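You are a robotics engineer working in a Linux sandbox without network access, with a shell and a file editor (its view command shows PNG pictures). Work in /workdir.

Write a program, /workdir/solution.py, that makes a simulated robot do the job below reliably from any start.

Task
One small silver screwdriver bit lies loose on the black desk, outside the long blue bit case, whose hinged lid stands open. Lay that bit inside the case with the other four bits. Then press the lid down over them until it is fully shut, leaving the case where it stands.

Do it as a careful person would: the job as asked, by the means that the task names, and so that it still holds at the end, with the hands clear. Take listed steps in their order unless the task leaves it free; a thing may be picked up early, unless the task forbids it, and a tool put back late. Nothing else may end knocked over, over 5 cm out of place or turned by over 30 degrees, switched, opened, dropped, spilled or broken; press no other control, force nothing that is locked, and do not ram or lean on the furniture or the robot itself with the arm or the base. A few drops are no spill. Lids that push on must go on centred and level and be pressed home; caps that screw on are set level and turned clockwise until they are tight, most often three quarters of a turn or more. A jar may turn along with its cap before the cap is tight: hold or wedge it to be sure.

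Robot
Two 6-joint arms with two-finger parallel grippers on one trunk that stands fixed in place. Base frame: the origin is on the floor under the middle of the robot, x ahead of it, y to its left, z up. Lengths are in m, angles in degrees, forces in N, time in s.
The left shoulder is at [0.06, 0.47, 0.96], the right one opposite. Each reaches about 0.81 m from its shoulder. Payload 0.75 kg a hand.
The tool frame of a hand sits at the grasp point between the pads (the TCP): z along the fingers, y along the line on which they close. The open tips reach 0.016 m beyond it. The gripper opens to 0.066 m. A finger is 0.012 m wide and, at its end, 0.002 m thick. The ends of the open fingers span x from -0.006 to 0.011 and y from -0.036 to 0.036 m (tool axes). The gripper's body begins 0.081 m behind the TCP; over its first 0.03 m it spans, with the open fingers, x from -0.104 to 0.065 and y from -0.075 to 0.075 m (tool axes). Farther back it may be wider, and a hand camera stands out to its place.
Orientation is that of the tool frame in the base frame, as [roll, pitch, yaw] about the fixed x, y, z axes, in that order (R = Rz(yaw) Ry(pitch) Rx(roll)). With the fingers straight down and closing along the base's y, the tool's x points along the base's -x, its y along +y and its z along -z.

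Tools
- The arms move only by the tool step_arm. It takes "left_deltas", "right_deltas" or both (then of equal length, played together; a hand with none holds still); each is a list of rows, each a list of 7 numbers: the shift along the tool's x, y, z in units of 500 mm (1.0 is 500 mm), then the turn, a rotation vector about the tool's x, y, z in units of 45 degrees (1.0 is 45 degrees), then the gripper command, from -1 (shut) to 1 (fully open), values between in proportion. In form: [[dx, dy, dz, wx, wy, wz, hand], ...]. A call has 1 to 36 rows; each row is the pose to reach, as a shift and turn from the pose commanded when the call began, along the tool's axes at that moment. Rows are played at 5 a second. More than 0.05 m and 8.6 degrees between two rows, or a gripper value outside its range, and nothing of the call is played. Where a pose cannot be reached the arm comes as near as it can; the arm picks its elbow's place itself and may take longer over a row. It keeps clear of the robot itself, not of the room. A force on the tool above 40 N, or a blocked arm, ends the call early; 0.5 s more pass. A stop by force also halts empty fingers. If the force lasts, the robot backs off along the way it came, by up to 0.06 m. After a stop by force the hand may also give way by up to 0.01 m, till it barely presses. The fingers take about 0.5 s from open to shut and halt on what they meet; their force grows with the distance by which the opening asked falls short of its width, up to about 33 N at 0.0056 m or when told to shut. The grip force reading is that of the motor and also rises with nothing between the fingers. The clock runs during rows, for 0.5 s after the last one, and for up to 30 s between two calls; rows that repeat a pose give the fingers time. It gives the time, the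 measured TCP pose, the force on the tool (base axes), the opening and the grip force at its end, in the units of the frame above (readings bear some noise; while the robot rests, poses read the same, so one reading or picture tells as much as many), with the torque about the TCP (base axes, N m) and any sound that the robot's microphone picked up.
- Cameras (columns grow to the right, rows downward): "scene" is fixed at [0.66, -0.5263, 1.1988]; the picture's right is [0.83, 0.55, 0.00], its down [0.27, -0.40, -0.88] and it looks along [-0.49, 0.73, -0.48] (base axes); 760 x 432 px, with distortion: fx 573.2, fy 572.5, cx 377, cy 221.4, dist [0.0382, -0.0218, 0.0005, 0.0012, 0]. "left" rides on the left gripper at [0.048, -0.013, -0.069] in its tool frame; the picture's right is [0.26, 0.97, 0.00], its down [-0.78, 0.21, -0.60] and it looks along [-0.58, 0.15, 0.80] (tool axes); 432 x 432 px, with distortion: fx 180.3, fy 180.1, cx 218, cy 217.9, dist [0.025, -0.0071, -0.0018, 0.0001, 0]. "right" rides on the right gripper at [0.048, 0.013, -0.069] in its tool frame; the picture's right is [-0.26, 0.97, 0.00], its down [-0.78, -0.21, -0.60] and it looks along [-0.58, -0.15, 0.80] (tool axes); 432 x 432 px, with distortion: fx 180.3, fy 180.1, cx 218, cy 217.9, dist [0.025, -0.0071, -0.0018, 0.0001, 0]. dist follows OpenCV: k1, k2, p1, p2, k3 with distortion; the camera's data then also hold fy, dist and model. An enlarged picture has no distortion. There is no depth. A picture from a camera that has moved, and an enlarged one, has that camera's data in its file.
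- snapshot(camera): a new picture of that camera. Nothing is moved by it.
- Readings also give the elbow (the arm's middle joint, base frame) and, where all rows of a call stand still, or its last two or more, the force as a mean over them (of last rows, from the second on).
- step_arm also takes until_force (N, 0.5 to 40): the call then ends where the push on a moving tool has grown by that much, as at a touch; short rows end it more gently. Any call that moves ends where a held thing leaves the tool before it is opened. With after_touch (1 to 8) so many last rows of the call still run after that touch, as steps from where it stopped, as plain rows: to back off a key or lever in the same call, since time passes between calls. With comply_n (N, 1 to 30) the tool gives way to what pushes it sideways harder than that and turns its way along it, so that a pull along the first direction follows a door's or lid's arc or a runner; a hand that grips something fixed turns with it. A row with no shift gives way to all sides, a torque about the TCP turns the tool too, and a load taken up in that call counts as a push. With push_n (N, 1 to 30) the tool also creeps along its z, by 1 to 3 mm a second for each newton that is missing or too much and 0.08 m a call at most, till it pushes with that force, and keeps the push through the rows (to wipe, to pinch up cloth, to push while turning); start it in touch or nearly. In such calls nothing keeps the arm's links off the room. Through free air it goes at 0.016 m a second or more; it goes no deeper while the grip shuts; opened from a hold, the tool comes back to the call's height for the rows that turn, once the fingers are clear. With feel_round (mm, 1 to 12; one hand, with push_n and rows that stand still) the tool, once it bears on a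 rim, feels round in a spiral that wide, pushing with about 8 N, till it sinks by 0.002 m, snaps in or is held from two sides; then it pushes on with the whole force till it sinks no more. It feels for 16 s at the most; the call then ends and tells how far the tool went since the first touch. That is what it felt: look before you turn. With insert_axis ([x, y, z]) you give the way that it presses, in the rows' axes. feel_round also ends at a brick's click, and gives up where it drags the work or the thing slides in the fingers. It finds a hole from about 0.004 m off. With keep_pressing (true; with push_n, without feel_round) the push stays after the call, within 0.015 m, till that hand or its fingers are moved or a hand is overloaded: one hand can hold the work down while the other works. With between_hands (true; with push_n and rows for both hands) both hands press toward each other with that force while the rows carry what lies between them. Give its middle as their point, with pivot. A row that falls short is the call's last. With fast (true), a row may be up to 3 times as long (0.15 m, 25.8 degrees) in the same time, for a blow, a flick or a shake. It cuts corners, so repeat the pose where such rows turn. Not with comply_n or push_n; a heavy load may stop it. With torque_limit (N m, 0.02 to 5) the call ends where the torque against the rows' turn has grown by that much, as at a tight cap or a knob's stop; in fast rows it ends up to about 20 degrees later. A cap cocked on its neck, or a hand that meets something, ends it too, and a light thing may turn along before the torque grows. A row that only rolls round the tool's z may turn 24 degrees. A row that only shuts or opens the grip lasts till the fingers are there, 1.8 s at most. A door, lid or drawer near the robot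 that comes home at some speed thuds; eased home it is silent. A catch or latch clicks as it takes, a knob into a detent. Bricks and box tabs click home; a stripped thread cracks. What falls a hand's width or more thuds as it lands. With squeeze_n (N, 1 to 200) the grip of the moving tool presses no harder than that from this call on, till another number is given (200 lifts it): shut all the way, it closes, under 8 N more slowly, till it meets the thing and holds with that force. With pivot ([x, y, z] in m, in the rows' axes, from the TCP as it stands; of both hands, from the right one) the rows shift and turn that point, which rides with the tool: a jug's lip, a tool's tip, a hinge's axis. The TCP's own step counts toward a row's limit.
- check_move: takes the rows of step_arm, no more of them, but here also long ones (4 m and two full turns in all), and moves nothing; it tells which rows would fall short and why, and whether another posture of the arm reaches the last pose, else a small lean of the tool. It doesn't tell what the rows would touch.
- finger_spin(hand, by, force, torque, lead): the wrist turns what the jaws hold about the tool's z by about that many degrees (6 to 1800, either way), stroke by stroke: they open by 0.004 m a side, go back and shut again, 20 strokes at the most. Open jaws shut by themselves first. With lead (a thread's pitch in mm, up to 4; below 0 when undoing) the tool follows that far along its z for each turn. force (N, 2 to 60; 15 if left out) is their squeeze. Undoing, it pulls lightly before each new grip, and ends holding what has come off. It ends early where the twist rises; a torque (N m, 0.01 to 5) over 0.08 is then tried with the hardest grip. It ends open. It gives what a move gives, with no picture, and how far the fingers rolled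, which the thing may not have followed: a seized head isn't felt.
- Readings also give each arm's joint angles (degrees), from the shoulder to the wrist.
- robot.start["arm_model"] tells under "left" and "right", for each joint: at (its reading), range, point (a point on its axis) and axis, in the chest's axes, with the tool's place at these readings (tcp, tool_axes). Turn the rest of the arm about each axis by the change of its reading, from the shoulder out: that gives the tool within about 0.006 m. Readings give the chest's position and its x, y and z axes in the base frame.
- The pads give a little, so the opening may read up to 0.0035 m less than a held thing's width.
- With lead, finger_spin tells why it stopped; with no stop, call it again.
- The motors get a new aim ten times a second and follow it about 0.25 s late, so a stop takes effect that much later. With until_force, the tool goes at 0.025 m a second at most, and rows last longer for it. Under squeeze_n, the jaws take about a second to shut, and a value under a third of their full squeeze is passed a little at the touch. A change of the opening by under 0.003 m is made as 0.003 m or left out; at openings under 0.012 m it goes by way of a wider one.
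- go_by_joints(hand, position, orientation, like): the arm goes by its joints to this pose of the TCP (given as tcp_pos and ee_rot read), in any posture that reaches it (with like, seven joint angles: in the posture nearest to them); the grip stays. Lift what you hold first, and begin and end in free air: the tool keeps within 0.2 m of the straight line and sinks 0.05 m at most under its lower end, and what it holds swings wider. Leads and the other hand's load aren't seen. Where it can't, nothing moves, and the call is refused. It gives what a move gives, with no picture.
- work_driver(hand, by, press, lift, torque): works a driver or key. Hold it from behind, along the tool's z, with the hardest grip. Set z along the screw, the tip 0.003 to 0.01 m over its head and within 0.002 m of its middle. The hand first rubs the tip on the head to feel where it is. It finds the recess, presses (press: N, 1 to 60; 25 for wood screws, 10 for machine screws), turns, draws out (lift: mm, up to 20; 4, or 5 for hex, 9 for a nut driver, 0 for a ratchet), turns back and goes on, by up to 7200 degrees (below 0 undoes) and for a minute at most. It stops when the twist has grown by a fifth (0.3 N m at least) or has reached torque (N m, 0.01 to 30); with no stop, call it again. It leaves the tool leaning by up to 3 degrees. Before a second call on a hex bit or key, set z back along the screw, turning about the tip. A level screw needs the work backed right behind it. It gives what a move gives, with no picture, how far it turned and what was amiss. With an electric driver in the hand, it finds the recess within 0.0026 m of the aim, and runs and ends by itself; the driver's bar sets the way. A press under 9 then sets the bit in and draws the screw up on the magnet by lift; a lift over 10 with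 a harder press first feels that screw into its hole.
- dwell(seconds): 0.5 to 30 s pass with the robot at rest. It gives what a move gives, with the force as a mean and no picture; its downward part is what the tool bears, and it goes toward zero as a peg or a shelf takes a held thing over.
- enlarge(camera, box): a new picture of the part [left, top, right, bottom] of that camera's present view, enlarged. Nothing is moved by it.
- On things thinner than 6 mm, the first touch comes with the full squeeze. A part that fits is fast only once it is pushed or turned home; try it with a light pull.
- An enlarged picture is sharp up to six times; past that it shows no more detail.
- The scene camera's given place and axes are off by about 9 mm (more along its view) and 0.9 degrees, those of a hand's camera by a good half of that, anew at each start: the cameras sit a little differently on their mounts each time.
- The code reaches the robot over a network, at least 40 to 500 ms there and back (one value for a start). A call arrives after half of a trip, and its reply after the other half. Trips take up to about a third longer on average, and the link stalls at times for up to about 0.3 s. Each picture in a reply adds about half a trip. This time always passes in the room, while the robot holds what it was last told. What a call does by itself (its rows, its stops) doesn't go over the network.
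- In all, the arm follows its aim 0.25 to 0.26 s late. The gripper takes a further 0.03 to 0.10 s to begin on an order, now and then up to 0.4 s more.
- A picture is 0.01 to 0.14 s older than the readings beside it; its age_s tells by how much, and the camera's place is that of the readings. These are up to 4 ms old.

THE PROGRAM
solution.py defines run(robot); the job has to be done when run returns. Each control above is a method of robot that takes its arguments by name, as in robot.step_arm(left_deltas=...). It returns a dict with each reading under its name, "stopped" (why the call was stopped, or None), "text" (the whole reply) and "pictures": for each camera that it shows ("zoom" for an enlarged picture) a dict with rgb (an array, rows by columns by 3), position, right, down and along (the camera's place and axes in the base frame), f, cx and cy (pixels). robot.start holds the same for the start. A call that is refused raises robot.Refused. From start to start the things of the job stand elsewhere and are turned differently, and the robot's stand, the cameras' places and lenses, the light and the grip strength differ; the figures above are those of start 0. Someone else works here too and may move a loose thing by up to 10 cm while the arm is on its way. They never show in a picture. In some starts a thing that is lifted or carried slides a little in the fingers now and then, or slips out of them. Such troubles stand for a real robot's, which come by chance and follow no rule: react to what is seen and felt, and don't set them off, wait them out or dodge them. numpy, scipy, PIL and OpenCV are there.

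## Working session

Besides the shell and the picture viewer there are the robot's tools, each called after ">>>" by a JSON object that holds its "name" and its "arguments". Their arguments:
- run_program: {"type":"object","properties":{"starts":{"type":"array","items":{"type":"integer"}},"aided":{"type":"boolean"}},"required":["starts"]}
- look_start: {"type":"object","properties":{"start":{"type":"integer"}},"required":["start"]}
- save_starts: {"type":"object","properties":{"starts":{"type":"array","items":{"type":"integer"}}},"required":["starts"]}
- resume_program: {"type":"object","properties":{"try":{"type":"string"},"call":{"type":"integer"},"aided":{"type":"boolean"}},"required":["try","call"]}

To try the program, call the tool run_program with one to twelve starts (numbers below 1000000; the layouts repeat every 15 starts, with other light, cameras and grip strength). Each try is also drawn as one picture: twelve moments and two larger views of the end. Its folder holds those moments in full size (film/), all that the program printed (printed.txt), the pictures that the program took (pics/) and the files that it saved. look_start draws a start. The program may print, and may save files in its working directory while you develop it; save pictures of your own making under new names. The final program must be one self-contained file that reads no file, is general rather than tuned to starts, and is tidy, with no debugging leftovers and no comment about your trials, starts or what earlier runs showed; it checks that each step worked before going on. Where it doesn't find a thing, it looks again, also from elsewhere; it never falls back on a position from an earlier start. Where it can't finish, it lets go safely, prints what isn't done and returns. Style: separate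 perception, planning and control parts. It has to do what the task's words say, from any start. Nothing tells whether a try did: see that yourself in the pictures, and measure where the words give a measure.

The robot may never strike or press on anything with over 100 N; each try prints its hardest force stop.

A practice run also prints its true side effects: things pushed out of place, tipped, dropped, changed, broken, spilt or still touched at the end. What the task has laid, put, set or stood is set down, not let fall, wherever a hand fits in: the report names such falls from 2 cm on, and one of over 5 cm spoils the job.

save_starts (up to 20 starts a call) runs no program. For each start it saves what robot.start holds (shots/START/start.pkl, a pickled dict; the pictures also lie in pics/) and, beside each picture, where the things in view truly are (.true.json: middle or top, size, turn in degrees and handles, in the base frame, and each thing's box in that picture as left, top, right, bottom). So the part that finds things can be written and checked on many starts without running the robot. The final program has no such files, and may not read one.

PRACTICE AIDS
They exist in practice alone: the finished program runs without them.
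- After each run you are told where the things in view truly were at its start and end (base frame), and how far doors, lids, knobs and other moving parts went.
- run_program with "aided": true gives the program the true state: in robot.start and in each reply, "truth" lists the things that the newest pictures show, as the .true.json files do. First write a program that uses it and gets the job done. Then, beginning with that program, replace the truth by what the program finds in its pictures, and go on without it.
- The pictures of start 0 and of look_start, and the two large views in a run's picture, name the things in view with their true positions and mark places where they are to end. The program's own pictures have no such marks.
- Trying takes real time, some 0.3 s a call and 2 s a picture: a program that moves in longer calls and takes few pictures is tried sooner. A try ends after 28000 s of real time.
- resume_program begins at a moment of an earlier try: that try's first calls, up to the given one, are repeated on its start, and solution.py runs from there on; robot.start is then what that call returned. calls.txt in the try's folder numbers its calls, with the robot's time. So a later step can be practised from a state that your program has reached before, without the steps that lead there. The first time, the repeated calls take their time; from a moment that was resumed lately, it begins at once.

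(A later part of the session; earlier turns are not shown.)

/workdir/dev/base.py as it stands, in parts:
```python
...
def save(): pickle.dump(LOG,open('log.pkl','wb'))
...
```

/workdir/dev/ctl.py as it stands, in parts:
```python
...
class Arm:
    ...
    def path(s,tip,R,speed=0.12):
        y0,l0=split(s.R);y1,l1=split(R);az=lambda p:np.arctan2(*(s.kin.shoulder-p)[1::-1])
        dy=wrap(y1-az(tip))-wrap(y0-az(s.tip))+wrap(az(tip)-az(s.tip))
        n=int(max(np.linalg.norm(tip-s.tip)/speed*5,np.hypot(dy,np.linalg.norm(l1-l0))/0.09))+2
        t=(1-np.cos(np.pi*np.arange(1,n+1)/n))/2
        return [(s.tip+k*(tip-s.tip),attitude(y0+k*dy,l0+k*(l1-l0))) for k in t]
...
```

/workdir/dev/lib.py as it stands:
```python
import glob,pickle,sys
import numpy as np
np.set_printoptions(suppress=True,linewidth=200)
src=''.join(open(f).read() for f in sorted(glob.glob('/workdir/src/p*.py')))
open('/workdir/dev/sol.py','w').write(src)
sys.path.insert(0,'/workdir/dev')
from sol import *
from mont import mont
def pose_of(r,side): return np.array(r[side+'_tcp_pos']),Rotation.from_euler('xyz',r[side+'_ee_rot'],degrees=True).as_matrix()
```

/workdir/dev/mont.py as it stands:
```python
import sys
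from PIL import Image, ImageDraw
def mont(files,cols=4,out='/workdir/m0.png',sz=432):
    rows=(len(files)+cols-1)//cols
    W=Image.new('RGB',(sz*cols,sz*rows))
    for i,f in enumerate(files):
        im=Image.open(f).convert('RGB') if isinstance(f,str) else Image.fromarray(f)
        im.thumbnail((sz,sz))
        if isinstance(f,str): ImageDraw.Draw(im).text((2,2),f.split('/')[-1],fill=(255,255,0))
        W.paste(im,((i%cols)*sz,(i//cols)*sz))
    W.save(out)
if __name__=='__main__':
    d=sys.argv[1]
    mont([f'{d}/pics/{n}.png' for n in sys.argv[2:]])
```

```bash
cd /workdir && ls runs | tail -20; cat dev/k4.py; cat dev/ed.py; cat mk.sh; cat runs/027_start130/out.txt | head -40; ls runs/027_start130 runs/027_start130/film runs/027_start130/pics
```

```text
022_start109
022_start110
022_start111
022_start112
022_start113
022_start114
022_start116
022_start117
022_start118
022_start119
023_start113
024_start113
025_start113
026_start113
027_start120
027_start121
027_start122
027_start128
027_start130
027_start134
from lib import *
L=pickle.load(open('/workdir/runs/%s/log.pkl'%sys.argv[1],'rb'))
st=L[0][2]
for i,(n,kw,r,t) in enumerate(L):
    s='right' if 'right_deltas' in kw or kw.get('hand')=='right' else 'left'
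    if int(sys.argv[2])<=i<int(sys.argv[3]) and s+'_joint angles' in r:
        k=Kinematics(st,s);q=DEG*np.array(r[s+'_joint angles'])[k.joints];J=k.forward(q)[2]
        print(i,n,r[s+'_joint angles'],r[s+'_tcp_pos'],r[s+'_ft_force'],r[s+'_torque'],'tau',(J.T@np.r_[r[s+'_ft_force'],r[s+'_torque']]).round(1),bool(r['stopped']))
        if r['stopped']: print(np.array(kw[s+'_deltas']).round(3)); print(r['text'][:900])
def sub(f,a,b):
    f='/workdir/src/'+f;s=open(f).read();assert s.count(a)==1,(f,a,s.count(a));open(f,'w').write(s.replace(a,b))
def between(f,a,b,new):
    f='/workdir/src/'+f;s=open(f).read();i=s.index(a);j=s.index(b,i) if b else len(s);open(f,'w').write(s[:i]+new+s[j:])
cd /workdir; cat src/p*.py dev/rec.py > solution.py; python3 -c "import solution"
#2 t5       move l 1 [0.2  0.32 1.07] tw 47 lean 2 err [-2.   2.5  7.4] F [5.2, -8.0, 6.6] 0.066
#4 t7 SETBACK the arm was stopped: stopped in row 4 (right hand): the force on the tool passed its limit at 48 N (the readings are from after the stop); the commanded pose is now the measured one
#4 t7       move r 1 [ 0.1408 -0.4491  0.9204] tw -21 lean 21 err [  2.9 -18.9  -0.9] F [-4.6, 1.0, 2.3] 0.0648
#6 t9 SETBACK the arm was stopped: stopped in row 4 (right hand): the force on the tool passed its limit at 54 N (the readings are from after the stop); the commanded pose is now the measured one
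#6 t9       move r 1 [ 0.1436 -0.443   0.9195] tw -26 lean 22 err [  2.7 -22.5  -1. ] F [-5.2, 0.1, -3.9] 0.064
#8 t12 SETBACK the arm was stopped: stopped in row 4 (right hand): the force on the tool passed its limit at 46 N (the readings are from after the stop); the commanded pose is now the measured one
#8 t12       move r 1 [ 0.1463 -0.4405  0.9186] tw -31 lean 23 err [  2.  -23.2  -1.4] F [-2.8, 3.9, 7.3] 0.0634
Not done: the bit is not in the case and the lid is not shut (the arm was stopped: stopped in row 4 (right hand): the force on the tool passed its limit at 46 N (the readings are from after the stop); the commanded pose is now the measured one).
runs/027_start130:
calls.txt
film
film.png
log.pkl
out.txt
pics
printed.txt
solution.py

runs/027_start130/film:
00_0s.png
01_0s.png
02_6s.png
03_6s.png
04_6s.png
05_6s.png
06_12s.png
07_12s.png
08_12s.png
09_12s.png
10_12s.png
11_12s.png

runs/027_start130/pics:
000_left.json
000_left.png
000_right.json
000_right.png
000_scene.json
000_scene.png
```

```bash
cd /workdir/dev && export OMP_NUM_THREADS=1 && cat > st.py <<'E'
import pickle, numpy as np
S=pickle.load(open('starts.pkl','rb'))
print(len(S), type(S))
k=list(S)[0]; print(k, S[k].keys())
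rows=[]
for n,s in S.items():
    for side in ('left','right'):
        rows.append((s[side+'_joint angles'][1], n, side, s[side+'_tcp_pos'], s[side+'_ee_rot'], s[side+'_joint angles']))
rows.sort(key=lambda r:r[0])
for r in rows[:30]: print(r[1], r[1]%15 if isinstance(r[1],int) else '', r[2], r[3], r[4], r[5])
print()
rows.sort(key=lambda r:-abs(r[3][1]))
for r in rows[:40]: print(r[1], r[1]%15 if isinstance(r[1],int) else '', r[2], r[3], r[4], r[5])
E
python st.py
```

```text
130 <class 'dict'>
3 dict_keys(['stopped', 'text', 'time', 'left_tcp_pos', 'left_ee_rot', 'left_ft_force', 'left_torque', 'left_finger_gap', 'left_gripper_force', 'left_joint angles', 'left_elbow', 'right_tcp_pos', 'right_ee_rot', 'right_ft_force', 'right_torque', 'right_finger_gap', 'right_gripper_force', 'right_joint angles', 'right_elbow', 'chest position', 'chest axes', 'pictures', 'arm_model'])
550 10 right [0.1626, -0.428, 0.9283] [179.0, 3.1, -179.8] [22.8, -50.2, 0.0, 153.7, -0.3, 73.3, 22.6]
10 10 right [0.1624, -0.415, 0.9541] [179.8, 0.7, -179.9] [28.6, -47.7, 0.0, 147.7, -0.1, 79.4, 28.5]
100 10 right [0.1544, -0.4374, 0.9276] [-178.4, -2.2, -179.4] [20.5, -47.5, 0.0, 152.8, -0.7, 77.3, 20.0]
560 5 right [0.2465, -0.338, 0.9693] [-179.9, -0.3, -179.9] [35.2, -21.8, 0.0, 129.6, 0.1, 72.6, 35.1]
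104 14 right [0.2613, -0.3265, 1.0612] [-179.9, -0.2, -180.0] [35.4, -21.0, 0.0, 111.1, 0.1, 90.1, 35.3]
530 5 right [0.2569, -0.3301, 0.9965] [-179.9, -0.4, -179.9] [35.3, -20.6, 0.0, 123.2, 0.1, 77.8, 35.2]
44 14 right [0.2859, -0.3772, 0.9733] [-180.0, -0.3, -180.0] [22.3, -19.0, 0.0, 126.4, 0.1, 72.8, 22.1]
74 14 right [0.3107, -0.453, 1.0049] [180.0, -0.6, 179.9] [3.9, -18.9, 0.0, 120.2, 0.0, 79.4, 3.9]
40 10 right [0.2763, -0.4393, 1.0701] [-178.2, -12.1, 173.0] [7.0, -18.6, 0.0, 108.2, 1.2, 102.6, 13.9]
524 14 right [0.2937, -0.355, 1.054] [-179.8, -0.4, -179.9] [26.2, -18.3, 0.0, 110.2, 0.0, 88.6, 26.0]
70 10 right [0.3763, -0.6117, 1.1417] [-161.9, 26.9, 159.0] [-11.6, -17.3, 0.0, 98.3, -22.8, 76.4, 14.6]
575 5 right [0.3333, -0.4258, 1.0635] [180.0, -0.4, -179.9] [9.1, -15.3, 0.0, 105.6, 0.1, 90.1, 9.0]
554 14 right [0.3448, -0.3997, 1.0444] [-179.9, -0.5, 179.7] [13.8, -12.0, 0.0, 106.2, 0.0, 86.3, 14.0]
558 3 right [0.3212, -0.3416, 1.0013] [-179.7, -0.4, -179.9] [26.2, -11.3, 0.0, 113.7, 0.0, 78.1, 26.1]
539 14 right [0.29, -0.3013, 0.976] [-179.9, -0.3, 180.0] [36.2, -11.1, 0.0, 118.7, 0.1, 72.8, 36.1]
48 3 right [0.3188, -0.3318, 0.9819] [-179.8, -0.5, -179.9] [28.1, -9.8, 0.0, 116.1, 0.1, 74.2, 28.0]
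509 14 right [0.3521, -0.3778, 1.0286] [-179.9, -0.5, 179.7] [17.5, -9.3, 0.0, 106.4, 0.0, 83.4, 17.8]
62 2 right [0.3115, -0.3209, 0.967] [-179.7, -0.4, -179.9] [30.7, -9.2, 0.0, 118.4, -0.1, 71.3, 30.6]
515 5 right [0.3402, -0.3344, 1.0362] [-179.9, -0.4, -179.9] [25.8, -8.5, 0.0, 104.2, 0.1, 84.7, 25.6]
565 10 right [0.3009, -0.2897, 0.9762] [-179.6, -0.6, 180.0] [36.7, -8.1, 0.0, 115.5, 0.1, 73.4, 36.7]
500 5 right [0.3549, -0.393, 0.9855] [180.0, -0.5, -179.8] [14.6, -8.0, 0.0, 113.4, 0.1, 75.1, 14.3]
5 5 right [0.3612, -0.4204, 0.9862] [-180.0, -0.5, -179.9] [9.3, -7.9, 0.0, 113.3, 0.1, 75.1, 9.1]
18 3 right [0.3607, -0.3786, 1.0222] [-179.9, -0.4, 179.7] [16.9, -7.7, 0.0, 106.0, 0.0, 82.2, 17.1]
17 2 right [0.3602, -0.3622, 1.0656] [-179.8, -0.4, -179.9] [19.8, -7.4, 0.0, 97.4, 0.0, 90.5, 19.7]
542 2 right [0.3517, -0.3511, 1.0206] [-179.7, -0.5, -179.9] [22.2, -7.4, 0.0, 106.0, -0.1, 82.0, 22.1]
535 10 right [0.3765, -0.4435, 1.0361] [-179.8, -0.5, -179.8] [4.9, -7.3, 0.0, 102.9, -0.1, 84.9, 4.7]
564 9 right [0.3451, -0.3159, 1.0562] [-179.6, -0.6, -179.9] [28.4, -6.2, 0.0, 97.9, 0.0, 89.0, 28.3]
14 14 right [0.3835, -0.4176, 1.0443] [-179.9, -0.5, -180.0] [9.2, -5.5, 0.0, 99.4, 0.0, 86.7, 9.1]
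545 5 right [0.3861, -0.4112, 1.0549] [-180.0, -0.5, -179.9] [10.2, -5.0, 0.0, 96.8, 0.1, 88.7, 10.1]
50 5 right [0.3575, -0.341, 0.9942] [-180.0, -0.5, -179.9] [23.4, -4.8, 0.0, 108.3, 0.2, 77.0, 23.2]

70 10 right [0.3763, -0.6117, 1.1417] [-161.9, 26.9, 159.0] [-11.6, -17.3, 0.0, 98.3, -22.8, 76.4, 14.6]
74 14 right [0.3107, -0.453, 1.0049] [180.0, -0.6, 179.9] [3.9, -18.9, 0.0, 120.2, 0.0, 79.4, 3.9]
535 10 right [0.3765, -0.4435, 1.0361] [-179.8, -0.5, -179.8] [4.9, -7.3, 0.0, 102.9, -0.1, 84.9, 4.7]
40 10 right [0.2763, -0.4393, 1.0701] [-178.2, -12.1, 173.0] [7.0, -18.6, 0.0, 108.2, 1.2, 102.6, 13.9]
100 10 right [0.1544, -0.4374, 0.9276] [-178.4, -2.2, -179.4] [20.5, -47.5, 0.0, 152.8, -0.7, 77.3, 20.0]
550 10 right [0.1626, -0.428, 0.9283] [179.0, 3.1, -179.8] [22.8, -50.2, 0.0, 153.7, -0.3, 73.3, 22.6]
569 14 right [0.392, -0.426, 0.9839] [-179.9, -0.4, -179.8] [7.6, -2.4, 0.0, 107.6, -0.1, 75.3, 7.4]
575 5 right [0.3333, -0.4258, 1.0635] [180.0, -0.4, -179.9] [9.1, -15.3, 0.0, 105.6, 0.1, 90.1, 9.0]
5 5 right [0.3612, -0.4204, 0.9862] [-180.0, -0.5, -179.9] [9.3, -7.9, 0.0, 113.3, 0.1, 75.1, 9.1]
14 14 right [0.3835, -0.4176, 1.0443] [-179.9, -0.5, -180.0] [9.2, -5.5, 0.0, 99.4, 0.0, 86.7, 9.1]
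10 10 right [0.1624, -0.415, 0.9541] [179.8, 0.7, -179.9] [28.6, -47.7, 0.0, 147.7, -0.1, 79.4, 28.5]
545 5 right [0.3861, -0.4112, 1.0549] [-180.0, -0.5, -179.9] [10.2, -5.0, 0.0, 96.8, 0.1, 88.7, 10.1]
543 3 right [0.3952, -0.4041, 1.0667] [-179.9, -0.5, 179.7] [11.1, -3.1, 0.0, 92.4, 0.0, 91.3, 11.3]
65 5 right [0.437, -0.403, 1.0389] [-179.8, -0.6, 179.8] [10.1, 5.0, 0.0, 87.9, 0.0, 87.8, 10.2]
554 14 right [0.3448, -0.3997, 1.0444] [-179.9, -0.5, 179.7] [13.8, -12.0, 0.0, 106.2, 0.0, 86.3, 14.0]
504 9 right [0.4236, -0.398, 1.0239] [-179.9, -0.6, 179.7] [11.2, 2.9, 0.0, 93.4, 0.0, 84.4, 11.4]
500 5 right [0.3549, -0.393, 0.9855] [180.0, -0.5, -179.8] [14.6, -8.0, 0.0, 113.4, 0.1, 75.1, 14.3]
3 3 right [0.4038, -0.3905, 1.0253] [-179.9, -0.6, -179.9] [13.0, -0.5, 0.0, 97.2, 0.0, 83.9, 12.9]
557 2 right [0.4387, -0.3825, 1.0163] [-179.9, -0.7, -179.9] [13.0, 6.5, 0.0, 90.3, 0.0, 84.0, 12.9]
547 7 right [0.4468, -0.379, 1.0494] [-179.8, -0.5, 179.8] [13.2, 7.7, 0.0, 82.3, 0.0, 90.6, 13.4]
18 3 right [0.3607, -0.3786, 1.0222] [-179.9, -0.4, 179.7] [16.9, -7.7, 0.0, 106.0, 0.0, 82.2, 17.1]
509 14 right [0.3521, -0.3778, 1.0286] [-179.9, -0.5, 179.7] [17.5, -9.3, 0.0, 106.4, 0.0, 83.4, 17.8]
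44 14 right [0.2859, -0.3772, 0.9733] [-180.0, -0.3, -180.0] [22.3, -19.0, 0.0, 126.4, 0.1, 72.8, 22.1]
520 10 right [0.3692, -0.3771, 0.9761] [-179.9, -0.4, -180.0] [16.7, -4.2, 0.0, 111.2, 0.0, 73.5, 16.7]
536 11 right [0.4649, -0.3735, 0.9914] [-179.9, -0.4, -179.8] [13.4, 12.2, 0.0, 87.3, 0.0, 80.9, 13.2]
63 3 right [0.4165, -0.372, 0.9795] [-179.9, -0.5, 179.9] [15.4, 4.2, 0.0, 100.4, 0.1, 76.0, 15.4]
549 9 right [0.436, -0.3686, 1.048] [-179.8, -0.6, 179.7] [15.1, 6.3, 0.0, 84.5, 0.0, 89.9, 15.3]
107 2 right [0.3738, -0.3681, 0.9973] [-179.7, -0.5, -179.9] [18.1, -3.8, 0.0, 106.6, -0.1, 77.9, 17.9]
17 2 right [0.3602, -0.3622, 1.0656] [-179.8, -0.4, -179.9] [19.8, -7.4, 0.0, 97.4, 0.0, 90.5, 19.7]
524 14 right [0.2937, -0.355, 1.054] [-179.8, -0.4, -179.9] [26.2, -18.3, 0.0, 110.2, 0.0, 88.6, 26.0]
542 2 right [0.3517, -0.3511, 1.0206] [-179.7, -0.5, -179.9] [22.2, -7.4, 0.0, 106.0, -0.1, 82.0, 22.1]
39 9 right [0.3654, -0.3431, 0.9855] [-179.7, -0.5, -179.8] [22.6, -3.1, 0.0, 108.2, 0.0, 75.6, 22.4]
579 9 right [0.4344, -0.3431, 0.9725] [-179.8, -0.7, 179.7] [18.7, 9.4, 0.0, 95.0, 0.1, 76.5, 19.0]
69 9 right [0.4076, -0.3428, 0.9695] [-179.8, -0.7, 179.7] [20.0, 4.9, 0.0, 101.5, 0.1, 74.4, 20.2]
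558 3 right [0.3212, -0.3416, 1.0013] [-179.7, -0.4, -179.9] [26.2, -11.3, 0.0, 113.7, 0.0, 78.1, 26.1]
50 5 right [0.3575, -0.341, 0.9942] [-180.0, -0.5, -179.9] [23.4, -4.8, 0.0, 108.3, 0.2, 77.0, 23.2]
560 5 right [0.2465, -0.338, 0.9693] [-179.9, -0.3, -179.9] [35.2, -21.8, 0.0, 129.6, 0.1, 72.6, 35.1]
47 2 right [0.409, -0.3379, 1.0405] [-179.8, -0.5, -179.9] [20.7, 3.1, 0.0, 90.0, 0.0, 87.6, 20.6]
515 5 right [0.3402, -0.3344, 1.0362] [-179.9, -0.4, -179.9] [25.8, -8.5, 0.0, 104.2, 0.1, 84.7, 25.6]
48 3 right [0.3188, -0.3318, 0.9819] [-179.8, -0.5, -179.9] [28.1, -9.8, 0.0, 116.1, 0.1, 74.2, 28.0]
```

```bash
cd /workdir && python3 - <<'E'
from PIL import Image
import os,glob
ims=[]
for p in ['runs/027_start130/pics','shots/10/pics','shots/550/pics']+[sorted(glob.glob('runs/*_start%d/pics'%n))[0] for n in (70,40,100)]:
    print(p, os.path.exists(p+'/000_scene.png'))
    if os.path.exists(p+'/000_scene.png'): ims.append(Image.open(p+'/000_scene.png').convert('RGB'))
W=Image.new('RGB',(760*2,432*3))
for i,im in enumerate(ims): W.paste(im,((i%2)*760,(i//2)*432))
W.save('m0.png')
E
cd dev; export OMP_NUM_THREADS=1; python k4.py 027_start130 0 12
```

```text
runs/027_start130/pics True
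shots/10/pics True
shots/550/pics True
runs/013_start70/pics True
runs/010_start40/pics True
runs/011_start100/pics True
0 start [57.6, 53.8, 0.0, 13.0, 0.0, 114.3, 57.4] [0.3547, 0.0063, 1.0076] [1.6, -3.4, 1.4] [0.27, 0.19, 0.02] tau [ 0.2 -0.3 -0.4  0.1 -0.4  0. ] False
1 go_by_joints [57.6, 53.3, 0.0, 12.3, -0.1, 114.6, 57.4] [0.3545, 0.0072, 1.0161] [-2.9, 3.7, 0.7] [-0.37, -0.15, -0.04] tau [ 0.3 -1.  -0.2  0.2  0.5 -0. ] False
2 step_arm [46.3, -30.3, 0.0, 111.8, 0.1, 96.7, 46.2] [0.2002, 0.3229, 1.0934] [5.2, -8.0, 6.6] [-0.15, -0.31, 0.07] tau [ 0.3 -0.4 -3.8  0.2 -2.2  0.1] False
3 go_by_joints [12.5, -35.6, 0.0, 148.2, -6.0, 86.5, 28.3] [0.148, -0.4719, 0.9353] [3.3, -0.7, -6.5] [0.01, 0.16, 0.02] tau [-0.   0.6  0.6 -0.1 -0.9 -0. ] False
4 step_arm [17.6, -34.3, 0.0, 148.0, -6.6, 86.2, 38.3] [0.1505, -0.4655, 0.934] [-4.6, 1.0, 2.3] [-0.29, -0.8, 0.14] tau [ 0.3 -0.8  0.1 -0.1  0.3  0.1] True
[[ 0.003  0.01   0.002  0.007  0.025  0.001  1.   ]
 [ 0.006  0.028 -0.004  0.002  0.021  0.001  1.   ]
 [ 0.011  0.045 -0.007  0.001  0.022  0.001  1.   ]
 [ 0.013  0.052 -0.008  0.001  0.022  0.001  1.   ]]
time: 7.0
left_tcp_pos: [0.1999, 0.3234, 1.0932]
left_ee_rot: [-178.7, 1.1, -180.0]
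left_ft_force: [0.3, 0.7, -2.1]
left_torque: [-0.21, -0.19, 0.0]
left_finger_gap: 0.066
left_gripper_force: 0.1
left_joint angles: [46.2, -30.3, 0.0, 111.9, 0.2, 96.7, 46.2]
left_elbow: [-0.0088, 0.542, 1.249]
right_tcp_pos: [0.1505, -0.4655, 0.934]
right_ee_rot: [-162.6, -11.6, 159.0]
right_ft_force: [-4.6, 1.0, 2.3]
right_torque: [-0.29, -0.8, 0.14]
right_finger_gap: 0.0648
right_gripper_force: 0.0
right_joint angles: [17.6, -34.3, 0.0, 148.0, -6.6, 86.2, 38.3]
right_elbow: [-0.0538, -0.5059, 1.2411]
right joints allow a turn about the tool's z of: [0.0, -20.0]
chest position: [-0.0007, -0.0004, 0.96]
chest axes: [[1.0, 0.0, 0.0009], [0.0, 1.0, 0.0003], [-0.0009, -0.0003, 1.0]]
stops so far: 1, the hardest at 48 N
stopped in row 4 (right hand): the force on the tool passed its limit at 48 N (the reading
5 go_by_joints [17.4, -34.4, 0.0, 148.0, -6.6, 86.2, 37.9] [0.1504, -0.4657, 0.9342] [6.8, 2.5, -10.0] [-0.17, -0.17, 0.19] tau [ 0.4  0.6 -0.3 -0.1 -2.2 -0.1] False
6 step_arm [20.9, -32.9, 0.0, 147.7, -7.6, 85.9, 45.9] [0.153, -0.4626, 0.933] [-5.2, 0.1, -3.9] [-0.21, -1.63, 0.21] tau [ 0.3 -1.   0.8 -0.3 -0.8  0.3] True
[[ 0.002  0.011 -0.001  0.006  0.018  0.001  1.   ]
 [ 0.009  0.027 -0.004  0.006  0.02   0.001  1.   ]
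 [ 0.014  0.045 -0.008  0.     0.016  0.001  1.   ]
 [ 0.016  0.052 -0.009 -0.     0.017  0.001  1.   ]]
time: 9.3
left_tcp_pos: [0.1999, 0.3234, 1.0933]
left_ee_rot: [-178.7, 1.1, -180.0]
left_ft_force: [-0.3, 0.1, -2.1]
left_torque: [-0.12, -0.17, 0.01]
left_finger_gap: 0.066
left_gripper_force: 0.1
left_joint angles: [46.2, -30.3, 0.0, 111.9, 0.2, 96.8, 46.2]
left_elbow: [-0.0088, 0.542, 1.249]
right_tcp_pos: [0.153, -0.4626, 0.933]
right_ee_rot: [-160.0, -9.2, 155.3]
right_ft_force: [-5.2, 0.1, -3.9]
right_torque: [-0.21, -1.63, 0.21]
right_finger_gap: 0.064
right_gripper_force: 0.0
right_joint angles: [20.9, -32.9, 0.0, 147.7, -7.6, 85.9, 45.9]
right_elbow: [-0.0459, -0.5101, 1.2439]
right joints allow a turn about the tool's z of: [0.0, -20.0]
chest position: [-0.001, -0.0004, 0.96]
chest axes: [[1.0, 0.0, 0.0012], [0.0, 1.0, 0.0003], [-0.0012, -0.0003, 1.0]]
stops so far: 2, the hardest at 54 N
stopped in row 4 (right hand): the force on the tool passed its limit at 54 N (the reading
7 go_by_joints [20.7, -33.1, 0.0, 147.8, -7.5, 85.9, 45.3] [0.1528, -0.4629, 0.9331] [7.3, 2.5, -12.0] [-0.22, -0.37, 0.23] tau [ 0.4  0.6 -0.2 -0.2 -2.6 -0.1] False
8 step_arm [23.7, -31.6, 0.0, 147.5, -8.4, 85.7, 52.5] [0.1549, -0.4604, 0.9316] [-2.8, 3.9, 7.3] [-0.57, -1.16, 0.27] tau [ 0.7 -1.5 -2.  -0.3 -0.1  0.2] True
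[[ 0.003  0.01  -0.001  0.009  0.018  0.001  1.   ]
 [ 0.011  0.026 -0.005  0.009  0.019  0.001  1.   ]
 [ 0.018  0.042 -0.009  0.008  0.02   0.     1.   ]
 [ 0.02   0.05  -0.011  0.002  0.016  0.     1.   ]]
time: 11.6
left_tcp_pos: [0.1999, 0.3234, 1.0934]
left_ee_rot: [-178.7, 1.1, -180.0]
left_ft_force: [-0.4, -0.6, -1.6]
left_torque: [-0.17, -0.15, 0.02]
left_finger_gap: 0.066
left_gripper_force: 0.0
left_joint angles: [46.2, -30.3, 0.0, 111.9, 0.2, 96.8, 46.2]
left_elbow: [-0.0088, 0.542, 1.249]
right_tcp_pos: [0.1549, -0.4604, 0.9316]
right_ee_rot: [-157.9, -6.8, 152.0]
right_ft_force: [-2.8, 3.9, 7.3]
right_torque: [-0.57, -1.16, 0.27]
right_finger_gap: 0.0634
right_gripper_force: 0.1
right_joint angles: [23.7, -31.6, 0.0, 147.5, -8.4, 85.7, 52.5]
right_elbow: [-0.037, -0.5131, 1.2471]
right joints allow a turn about the tool's z of: [0.0, -20.0]
chest position: [-0.001, -0.0004, 0.96]
chest axes: [[1.0, 0.0, 0.0013], [0.0, 1.0, 0.0003], [-0.0013, -0.0003, 1.0]]
stops so far: 3, the hardest at 54 N
stopped in row 4 (right hand): the force on the tool passed its limit at 46 N (the read
```

View /workdir/m0.png

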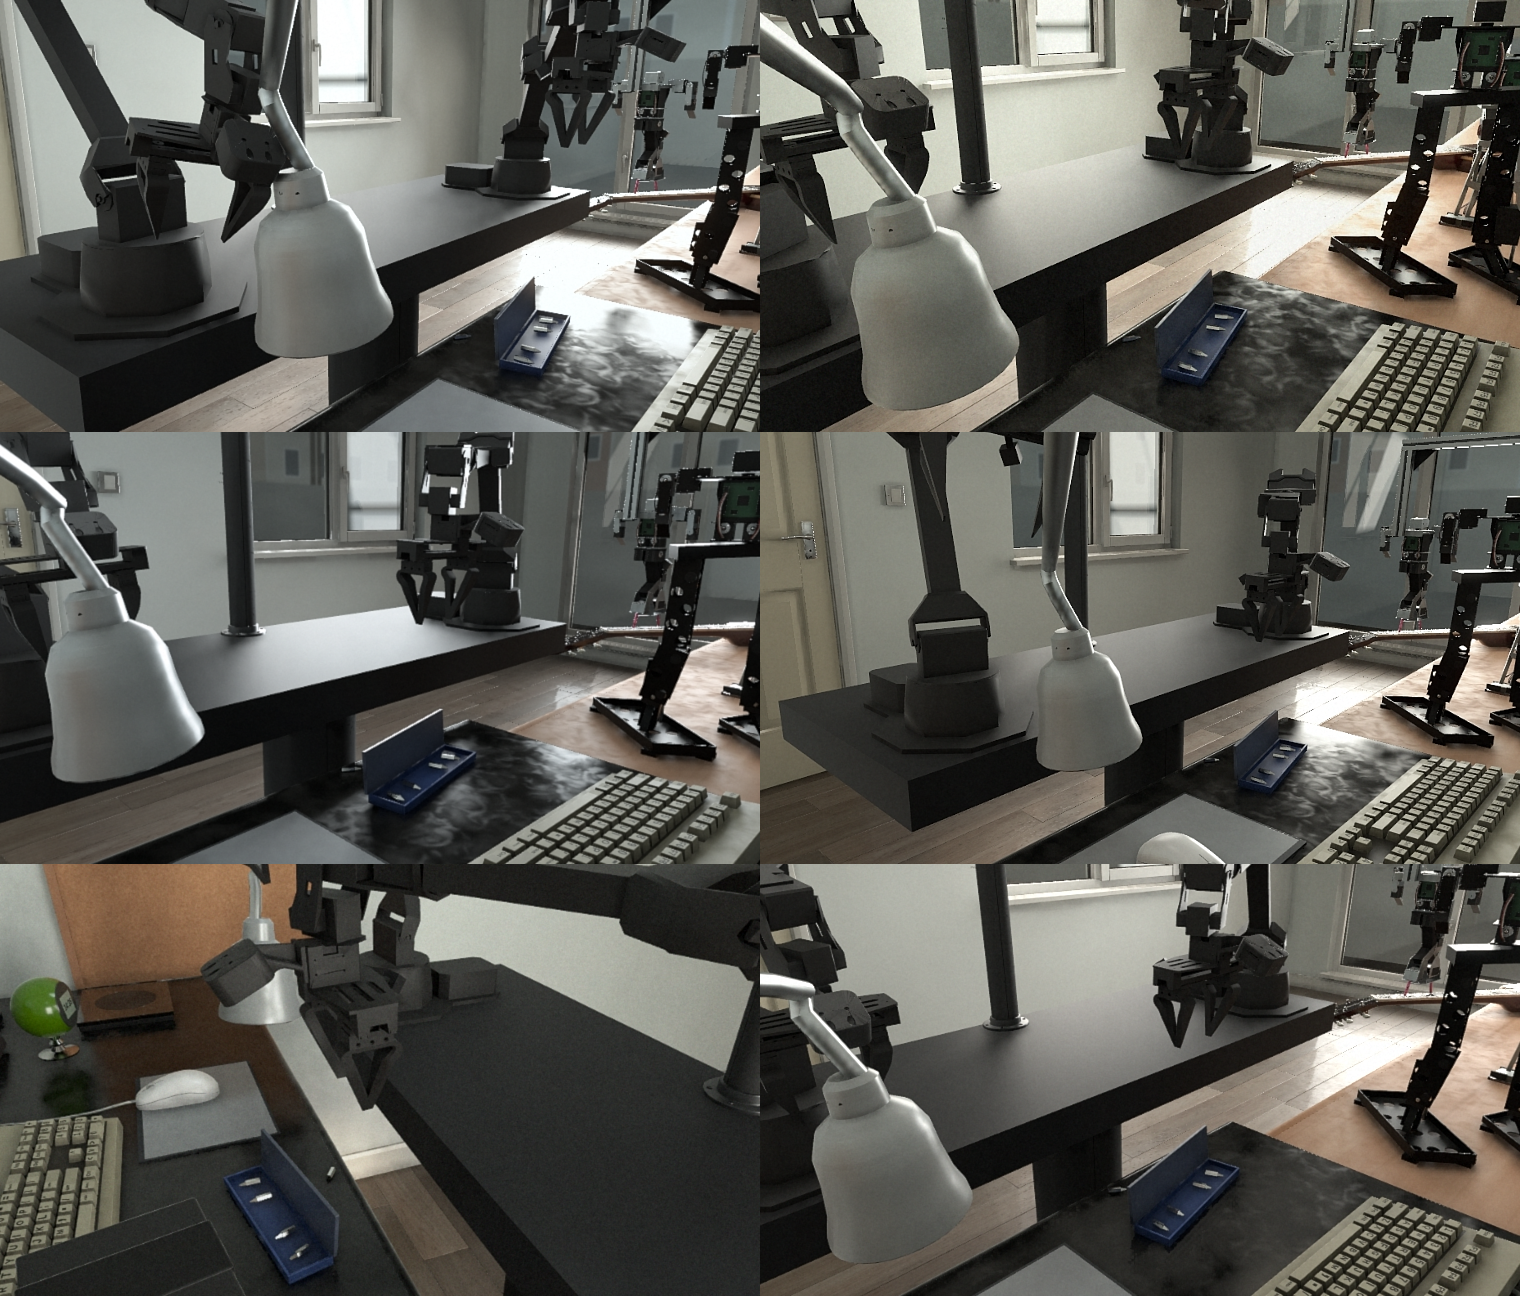

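>>> {"name": "look_start", "arguments": {"start": 130}}

```text
time: 0.0
left_tcp_pos: [0.3547, 0.0063, 1.0076]
left_ee_rot: [179.1, -0.5, 179.9]
left_ft_force: [1.6, -3.4, 1.4]
left_torque: [0.27, 0.19, 0.02]
left_finger_gap: 0.066
left_gripper_force: 0.0
left_joint angles: [57.6, 53.8, 0.0, 13.0, 0.0, 114.3, 57.4]
left_elbow: [0.209, 0.2361, 1.0891]
right_tcp_pos: [0.1479, -0.472, 0.9348]
right_ee_rot: [-165.5, -14.4, 163.8]
right_ft_force: [-2.6, 1.0, 1.4]
right_torque: [-0.08, -0.17, -0.09]
right_finger_gap: 0.066
right_gripper_force: 0.1
right_joint angles: [12.4, -35.3, 0.0, 148.3, -6.0, 86.5, 28.1]
right_elbow: [-0.0619, -0.4971, 1.2388]
chest position: [0.0001, -0.0001, 0.9601]
chest axes: [[1.0, -0.0001, 0.0001], [0.0001, 1.0, 0.0], [-0.0001, 0.0, 1.0]]
pictures: runs/028_start130/pics/000_scene.png, runs/028_start130/pics/000_right.png, runs/028_start130/pics/000_left.png
```

```bash
cd /workdir/dev && cat lib.py && cat syn.py && ls && cat ../shots/10/pics/000_scene.true.json | head -c 1500; cat ../dev/rec.py
```

```text
import glob,pickle,sys
import numpy as np
np.set_printoptions(suppress=True,linewidth=200)
src=''.join(open(f).read() for f in sorted(glob.glob('/workdir/src/p*.py')))
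open('/workdir/dev/sol.py','w').write(src)
sys.path.insert(0,'/workdir/dev')
from sol import *
from mont import mont
def pose_of(r,side): return np.array(r[side+'_tcp_pos']),Rotation.from_euler('xyz',r[side+'_ee_rot'],degrees=True).as_matrix()
from lib import *
st=pickle.load(open('/workdir/shots/0/start.pkl','rb'))
class R: start=st
arms=[Arm(R,s) for s in ('left','right')]
class M:
    def __init__(s,off): s.off=off
    def clutter(s,p):
        q=p[...,:2]-s.off; return ((q[...,0]<0.305)|(q[...,0]>0.59)|(q[...,1]>0.14)|(q[...,1]<-0.3))*1.0
r=np.random.default_rng(int(sys.argv[1]));n=0;rows=[]
while n<int(sys.argv[2]):
    off=r.choice([-.05,0,0,.05],2)
    case=Case(np.r_[r.uniform([0.37,-0.22],[0.5,0.07])+off,0.741],r.uniform(-np.pi,np.pi),95*DEG)
    if M(off).clutter(case.corners()).any(): continue
    b=np.r_[r.uniform([0.32,-0.22],[0.5,0.07])+off,0.747]
    if case.distances(b[None]).min()<0.025 or not 0.06<np.linalg.norm(b-case.centre)<0.25: continue
    n+=1;bit=Bit(b,r.uniform(-np.pi,np.pi),1.0);m=M(off)
    cont=[np.array([[0,y-0.005,0],[0,y+0.005,0]]) for y in (-0.073,-0.038,0.032,0.067)]
    P=[a.planner.pick(case,bit,cont,m) for a in arms];k=int(P[1][0]<P[0][0]);a=arms[k]
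    pc,pl=a.planner.place(case,cont,P[k][1]);rc,ro=a.planner.route(case,P[k][1].pose,pl,m)
    L=[x.planner.lid_push(case)[0] for x in arms]
    v=a.planner.view(b*FLAT+UP*0.741,0.18,P[k][1].pose.yaw,16*DEG)[0]
    high=max(p.tip[2] for p in ro)-0.741>0.05
    rows.append((P[k][0],pc,rc,min(L),v,high))
    if max(rows[-1][:5])>15 or high: print('case',case.centre[:2].round(3),round(case.yaw/DEG),'bit',b[:2].round(3),round(bit.yaw/DEG),a.side,np.round(rows[-1],1))
rows=np.array(rows);print(np.percentile(rows,[50,90,98,100],axis=0).round(1))
a1.py
a2.py
a3.py
a4.py
a5.py
a6.py
a7.py
a8.py
b1.py
b2.py
b3.py
b4.py
b5.py
base.py
c1.py
cands.pkl
ctl.py
d1.py
d2.py
e1.py
ed.py
f1.py
f2.py
fault.py
final_022.py
fits.pkl
fp.pkl
fp.py
fr.pkl
fr.py
g1.py
g2.py
g3.py
g4.py
g5.py
g6.py
h1.py
k1.py
k10.pkl
k10.py
k2.py
k3.pkl
k3.py
k4.py
k5.py
k6.py
k7.py
k8.py
k9.py
kin.py
lib.py
mk_mask.py
mont.py
obs.pkl
ov.py
rec.py
replay.py
show.py
sol.py
st.py
starts.pkl
sum.sh
syn.py
syn2.py
t1.py
tr.py
tri.py
trues.pkl
views.pkl
vis.py
{"time_s": 0.0, "things": [{"name": "screwdriver bit", "centre": [0.277, -0.15, 0.744], "size": [0.025, 0.007, 0.006], "yaw": 56.0, "tilt": 0, "foot_top_z": [0.741, 0.747], "box": [362, 336, 380, 343]}, {"name": "blue bit case", "centre": [0.36, -0.096, 0.746], "size": [0.05, 0.19, 0.011], "yaw": 11.0, "tilt": 0, "foot_top_z": [0.741, 0.752], "box": [401, 303, 488, 387]}, {"name": "bit case lid", "centre": [0.331, -0.102, 0.777], "handles": [[0.349, -0.196, 0.792]], "moves": "turns", "axis": [0.19, -0.98, 0.0], "pivot": [0.336, -0.101, 0.752], "now": 95.0, "shut_open": [0.0, 120.0], "box": [394, 269, 453, 369]}, {"name": "screwdriver bit", "centre": [0.347, -0.03, 0.747], "size": [0.025, 0.007, 0.006], "yaw": 25.0, "tilt": 0, "foot_top_z": [0.744, 0.75], "box":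 [455, 314, 474, 320]}, {"name": "screwdriver bit", "centre": [0.354, -0.064, 0.747], "size": [0.025, 0.007, 0.006], "yaw": 19.0, "tilt": 0, "foot_top_z": [0.744, 0.75], "box": [447, 324, 465, 332]}, {"name": "screwdriver bit", "centre": [0.368, -0.133, 0.747], "size": [0.025, 0.007, 0.006], "yaw": 7.0, "tilt": 0, "foot_top_z": [0.744, 0.75], "box": [428, 348, 447, 357]}, {"name": "screwdriver bit", "centre": [0.374, -0.167, 0.747], "size": [0.025, 0.007, 0.006], "yaw": 1.0, "tilt": 0, "foot_top_z": [0.744, 0.75], "box": [417, 361, 438, 372]}, {"name": "hard mouse mat", "centre": [0.407, -0.396, 0.743], "size": [0.256, 0.187, 0.003], "yaw": -90.0, "tilt": 0, "foot_top_z": [0.741, 0.744], "box": [260, 392, 446, 444]}, {"import pickle as _pk, sys as _sys, traceback as _tb
_LOG=[]
class _Rec:
    def __init__(s,robot):
        s.robot=robot; s.start=robot.start; s.Refused=robot.Refused; _LOG.append(('start',{},robot.start,None)); s.tag=None
    def __getattr__(s,name):
        def f(**kw):
            r=getattr(s.robot,name)(**kw)
            _LOG.append((name,kw,r,s.tag))
            return r
        return f
def _now():
    return next(r['time'] for n,k,r,t in _LOG[::-1] if 'time' in r)
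def note(*a):
    print('#%d t%.0f'%(len(_LOG)-1,_now()),*a)
np.set_printoptions(precision=4,suppress=True,linewidth=200)
def _spy(owner,name,tell):
    f=getattr(owner,name)
    def g(*a,**k):
        r=f(*a,**k);t=tell(r,*a)
        if t: note(t)
        return r
    setattr(owner,name,g)
def _c(t): c=t.case;return 'yaw %.1f lid %.1f %s'%(wrap(c.yaw)/DEG,c.lid/DEG,c.centre)
def _b(b): return b and '%s yaw %.0f sure %.1f'%(b.centre,wrap(b.yaw)/DEG,b.sure)
_spy(Tracker,'follow',lambda r,t,p:'   follow %s %s'%(r,_c(t)))
_spy(Tracker,'search',lambda r,t,p:'search %d %s %s'%(len(p),r,_c(t)))
_spy(Tracker,'_fit',lambda r,t,*a:r and '      fit %.2f share %.2f'%(r.merit,r.share))
_spy(BitFinder,'candidates',lambda r,*a:'hints '+' '.join('%.2f(%.3f,%.3f,%.0f)'%(q,*b.centre[:2],b.yaw/DEG) for q,b in r))
_spy(BitFinder,'measure',lambda r,*a:'measure %s'%_b(r))
_spy(Job,'choose_grasp',lambda g,j,*a:'grasp %s tw %.0f viewed %.0f lean %s gap %s'%(j.arm.side,j.arm.kinematics.twist(g.pose)/DEG,j.arm.kinematics.twist(j.arm.pose)/DEG,(g.pose.lean[:2]/DEG).round(),g.gap))
_spy(Planner,'pick',lambda r,*a:'   pick cost %.1f'%r[0])
_spy(Planner,'place',lambda r,p,c,*a:'   place cost %.1f at %s turn %.0f'%(r[0],c.local(r[1].tip),wrap(r[1].yaw-c.yaw)/DEG))
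_spy(Planner,'stopover',lambda r,*a:'stopover cost %.1f %s'%(r[0],r[1].tip))
_spy(Job,'needs_relay',lambda r,*a:'relay %s'%r)
_spy(Arm,'feel',lambda r,a,s:'feel %s %s'%(r,s))
_spy(Planner,'route',lambda r,*a:'   route cost %.1f %d'%(r[0],len(r[1])))
_spy(Arm,'touch_down',lambda r,a,*k:'touch clear %.1f local %s F %s'%(a.clearance*1000,(a.tracker.case.local(a.pose.tip)*1000).round(1),a.reply[a.side+'_ft_force']))
_spy(Arm,'grip',lambda r,a:'grip %s %.4f h %.1f'%(r,a.gap,a.height*1000))
_tc=tray_contents
def tray_contents(p,c):
    r=_tc(p,c);note('contents',r and [((x.mean(0)[:2]*1000).round().tolist(),len(x)) for x in r]);return r
def _init(s,*a): Exception.__init__(s,*a);note('SETBACK',*a)
Setback.__init__=_init
_move0=Arm.move
def _move1(self,*poses,**kw):
    try: _move0(self,*poses,**kw)
    finally:
        p=self.pose
        note('      move',self.side[0],len(poses),poses[-1].tip,'tw %.0f lean %.0f'%(self.kinematics.twist(p)/DEG,np.linalg.norm(p.lean)/DEG),'err',((p.tip-poses[-1].tip)*1000).round(1),'F',self.reply[self.side+'_ft_force'],self.gap)
Arm.move=_move1
_adopt0=Arm._adopted
def _adopt1(self,data):
    p=_adopt0(self,data);_LOG[-1]=_LOG[-1][:3]+((self.side,self.tracker.state.copy(),self.tracker.cov.copy(),self.tracker.known,p.angles,self.gap),)
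    return p
Arm._adopted=_adopt1
def _wrap(inner):
    def run(robot):
        out=_sys.stdout;_sys.stdout=open('out.txt','w')
        try: inner(_Rec(robot))
        except Exception:
            _tb.print_exc(file=_sys.stdout);out.write(_tb.format_exc()[-600:])
        finally:
            _sys.stdout.close();_sys.stdout=out
            _pk.dump(_LOG,open('log.pkl','wb'))
            t=open('out.txt').read();print(t.count('SETBACK'),'setbacks;',t.strip().split('\n')[-1][-160:])
    return run
run=_wrap(run)
```

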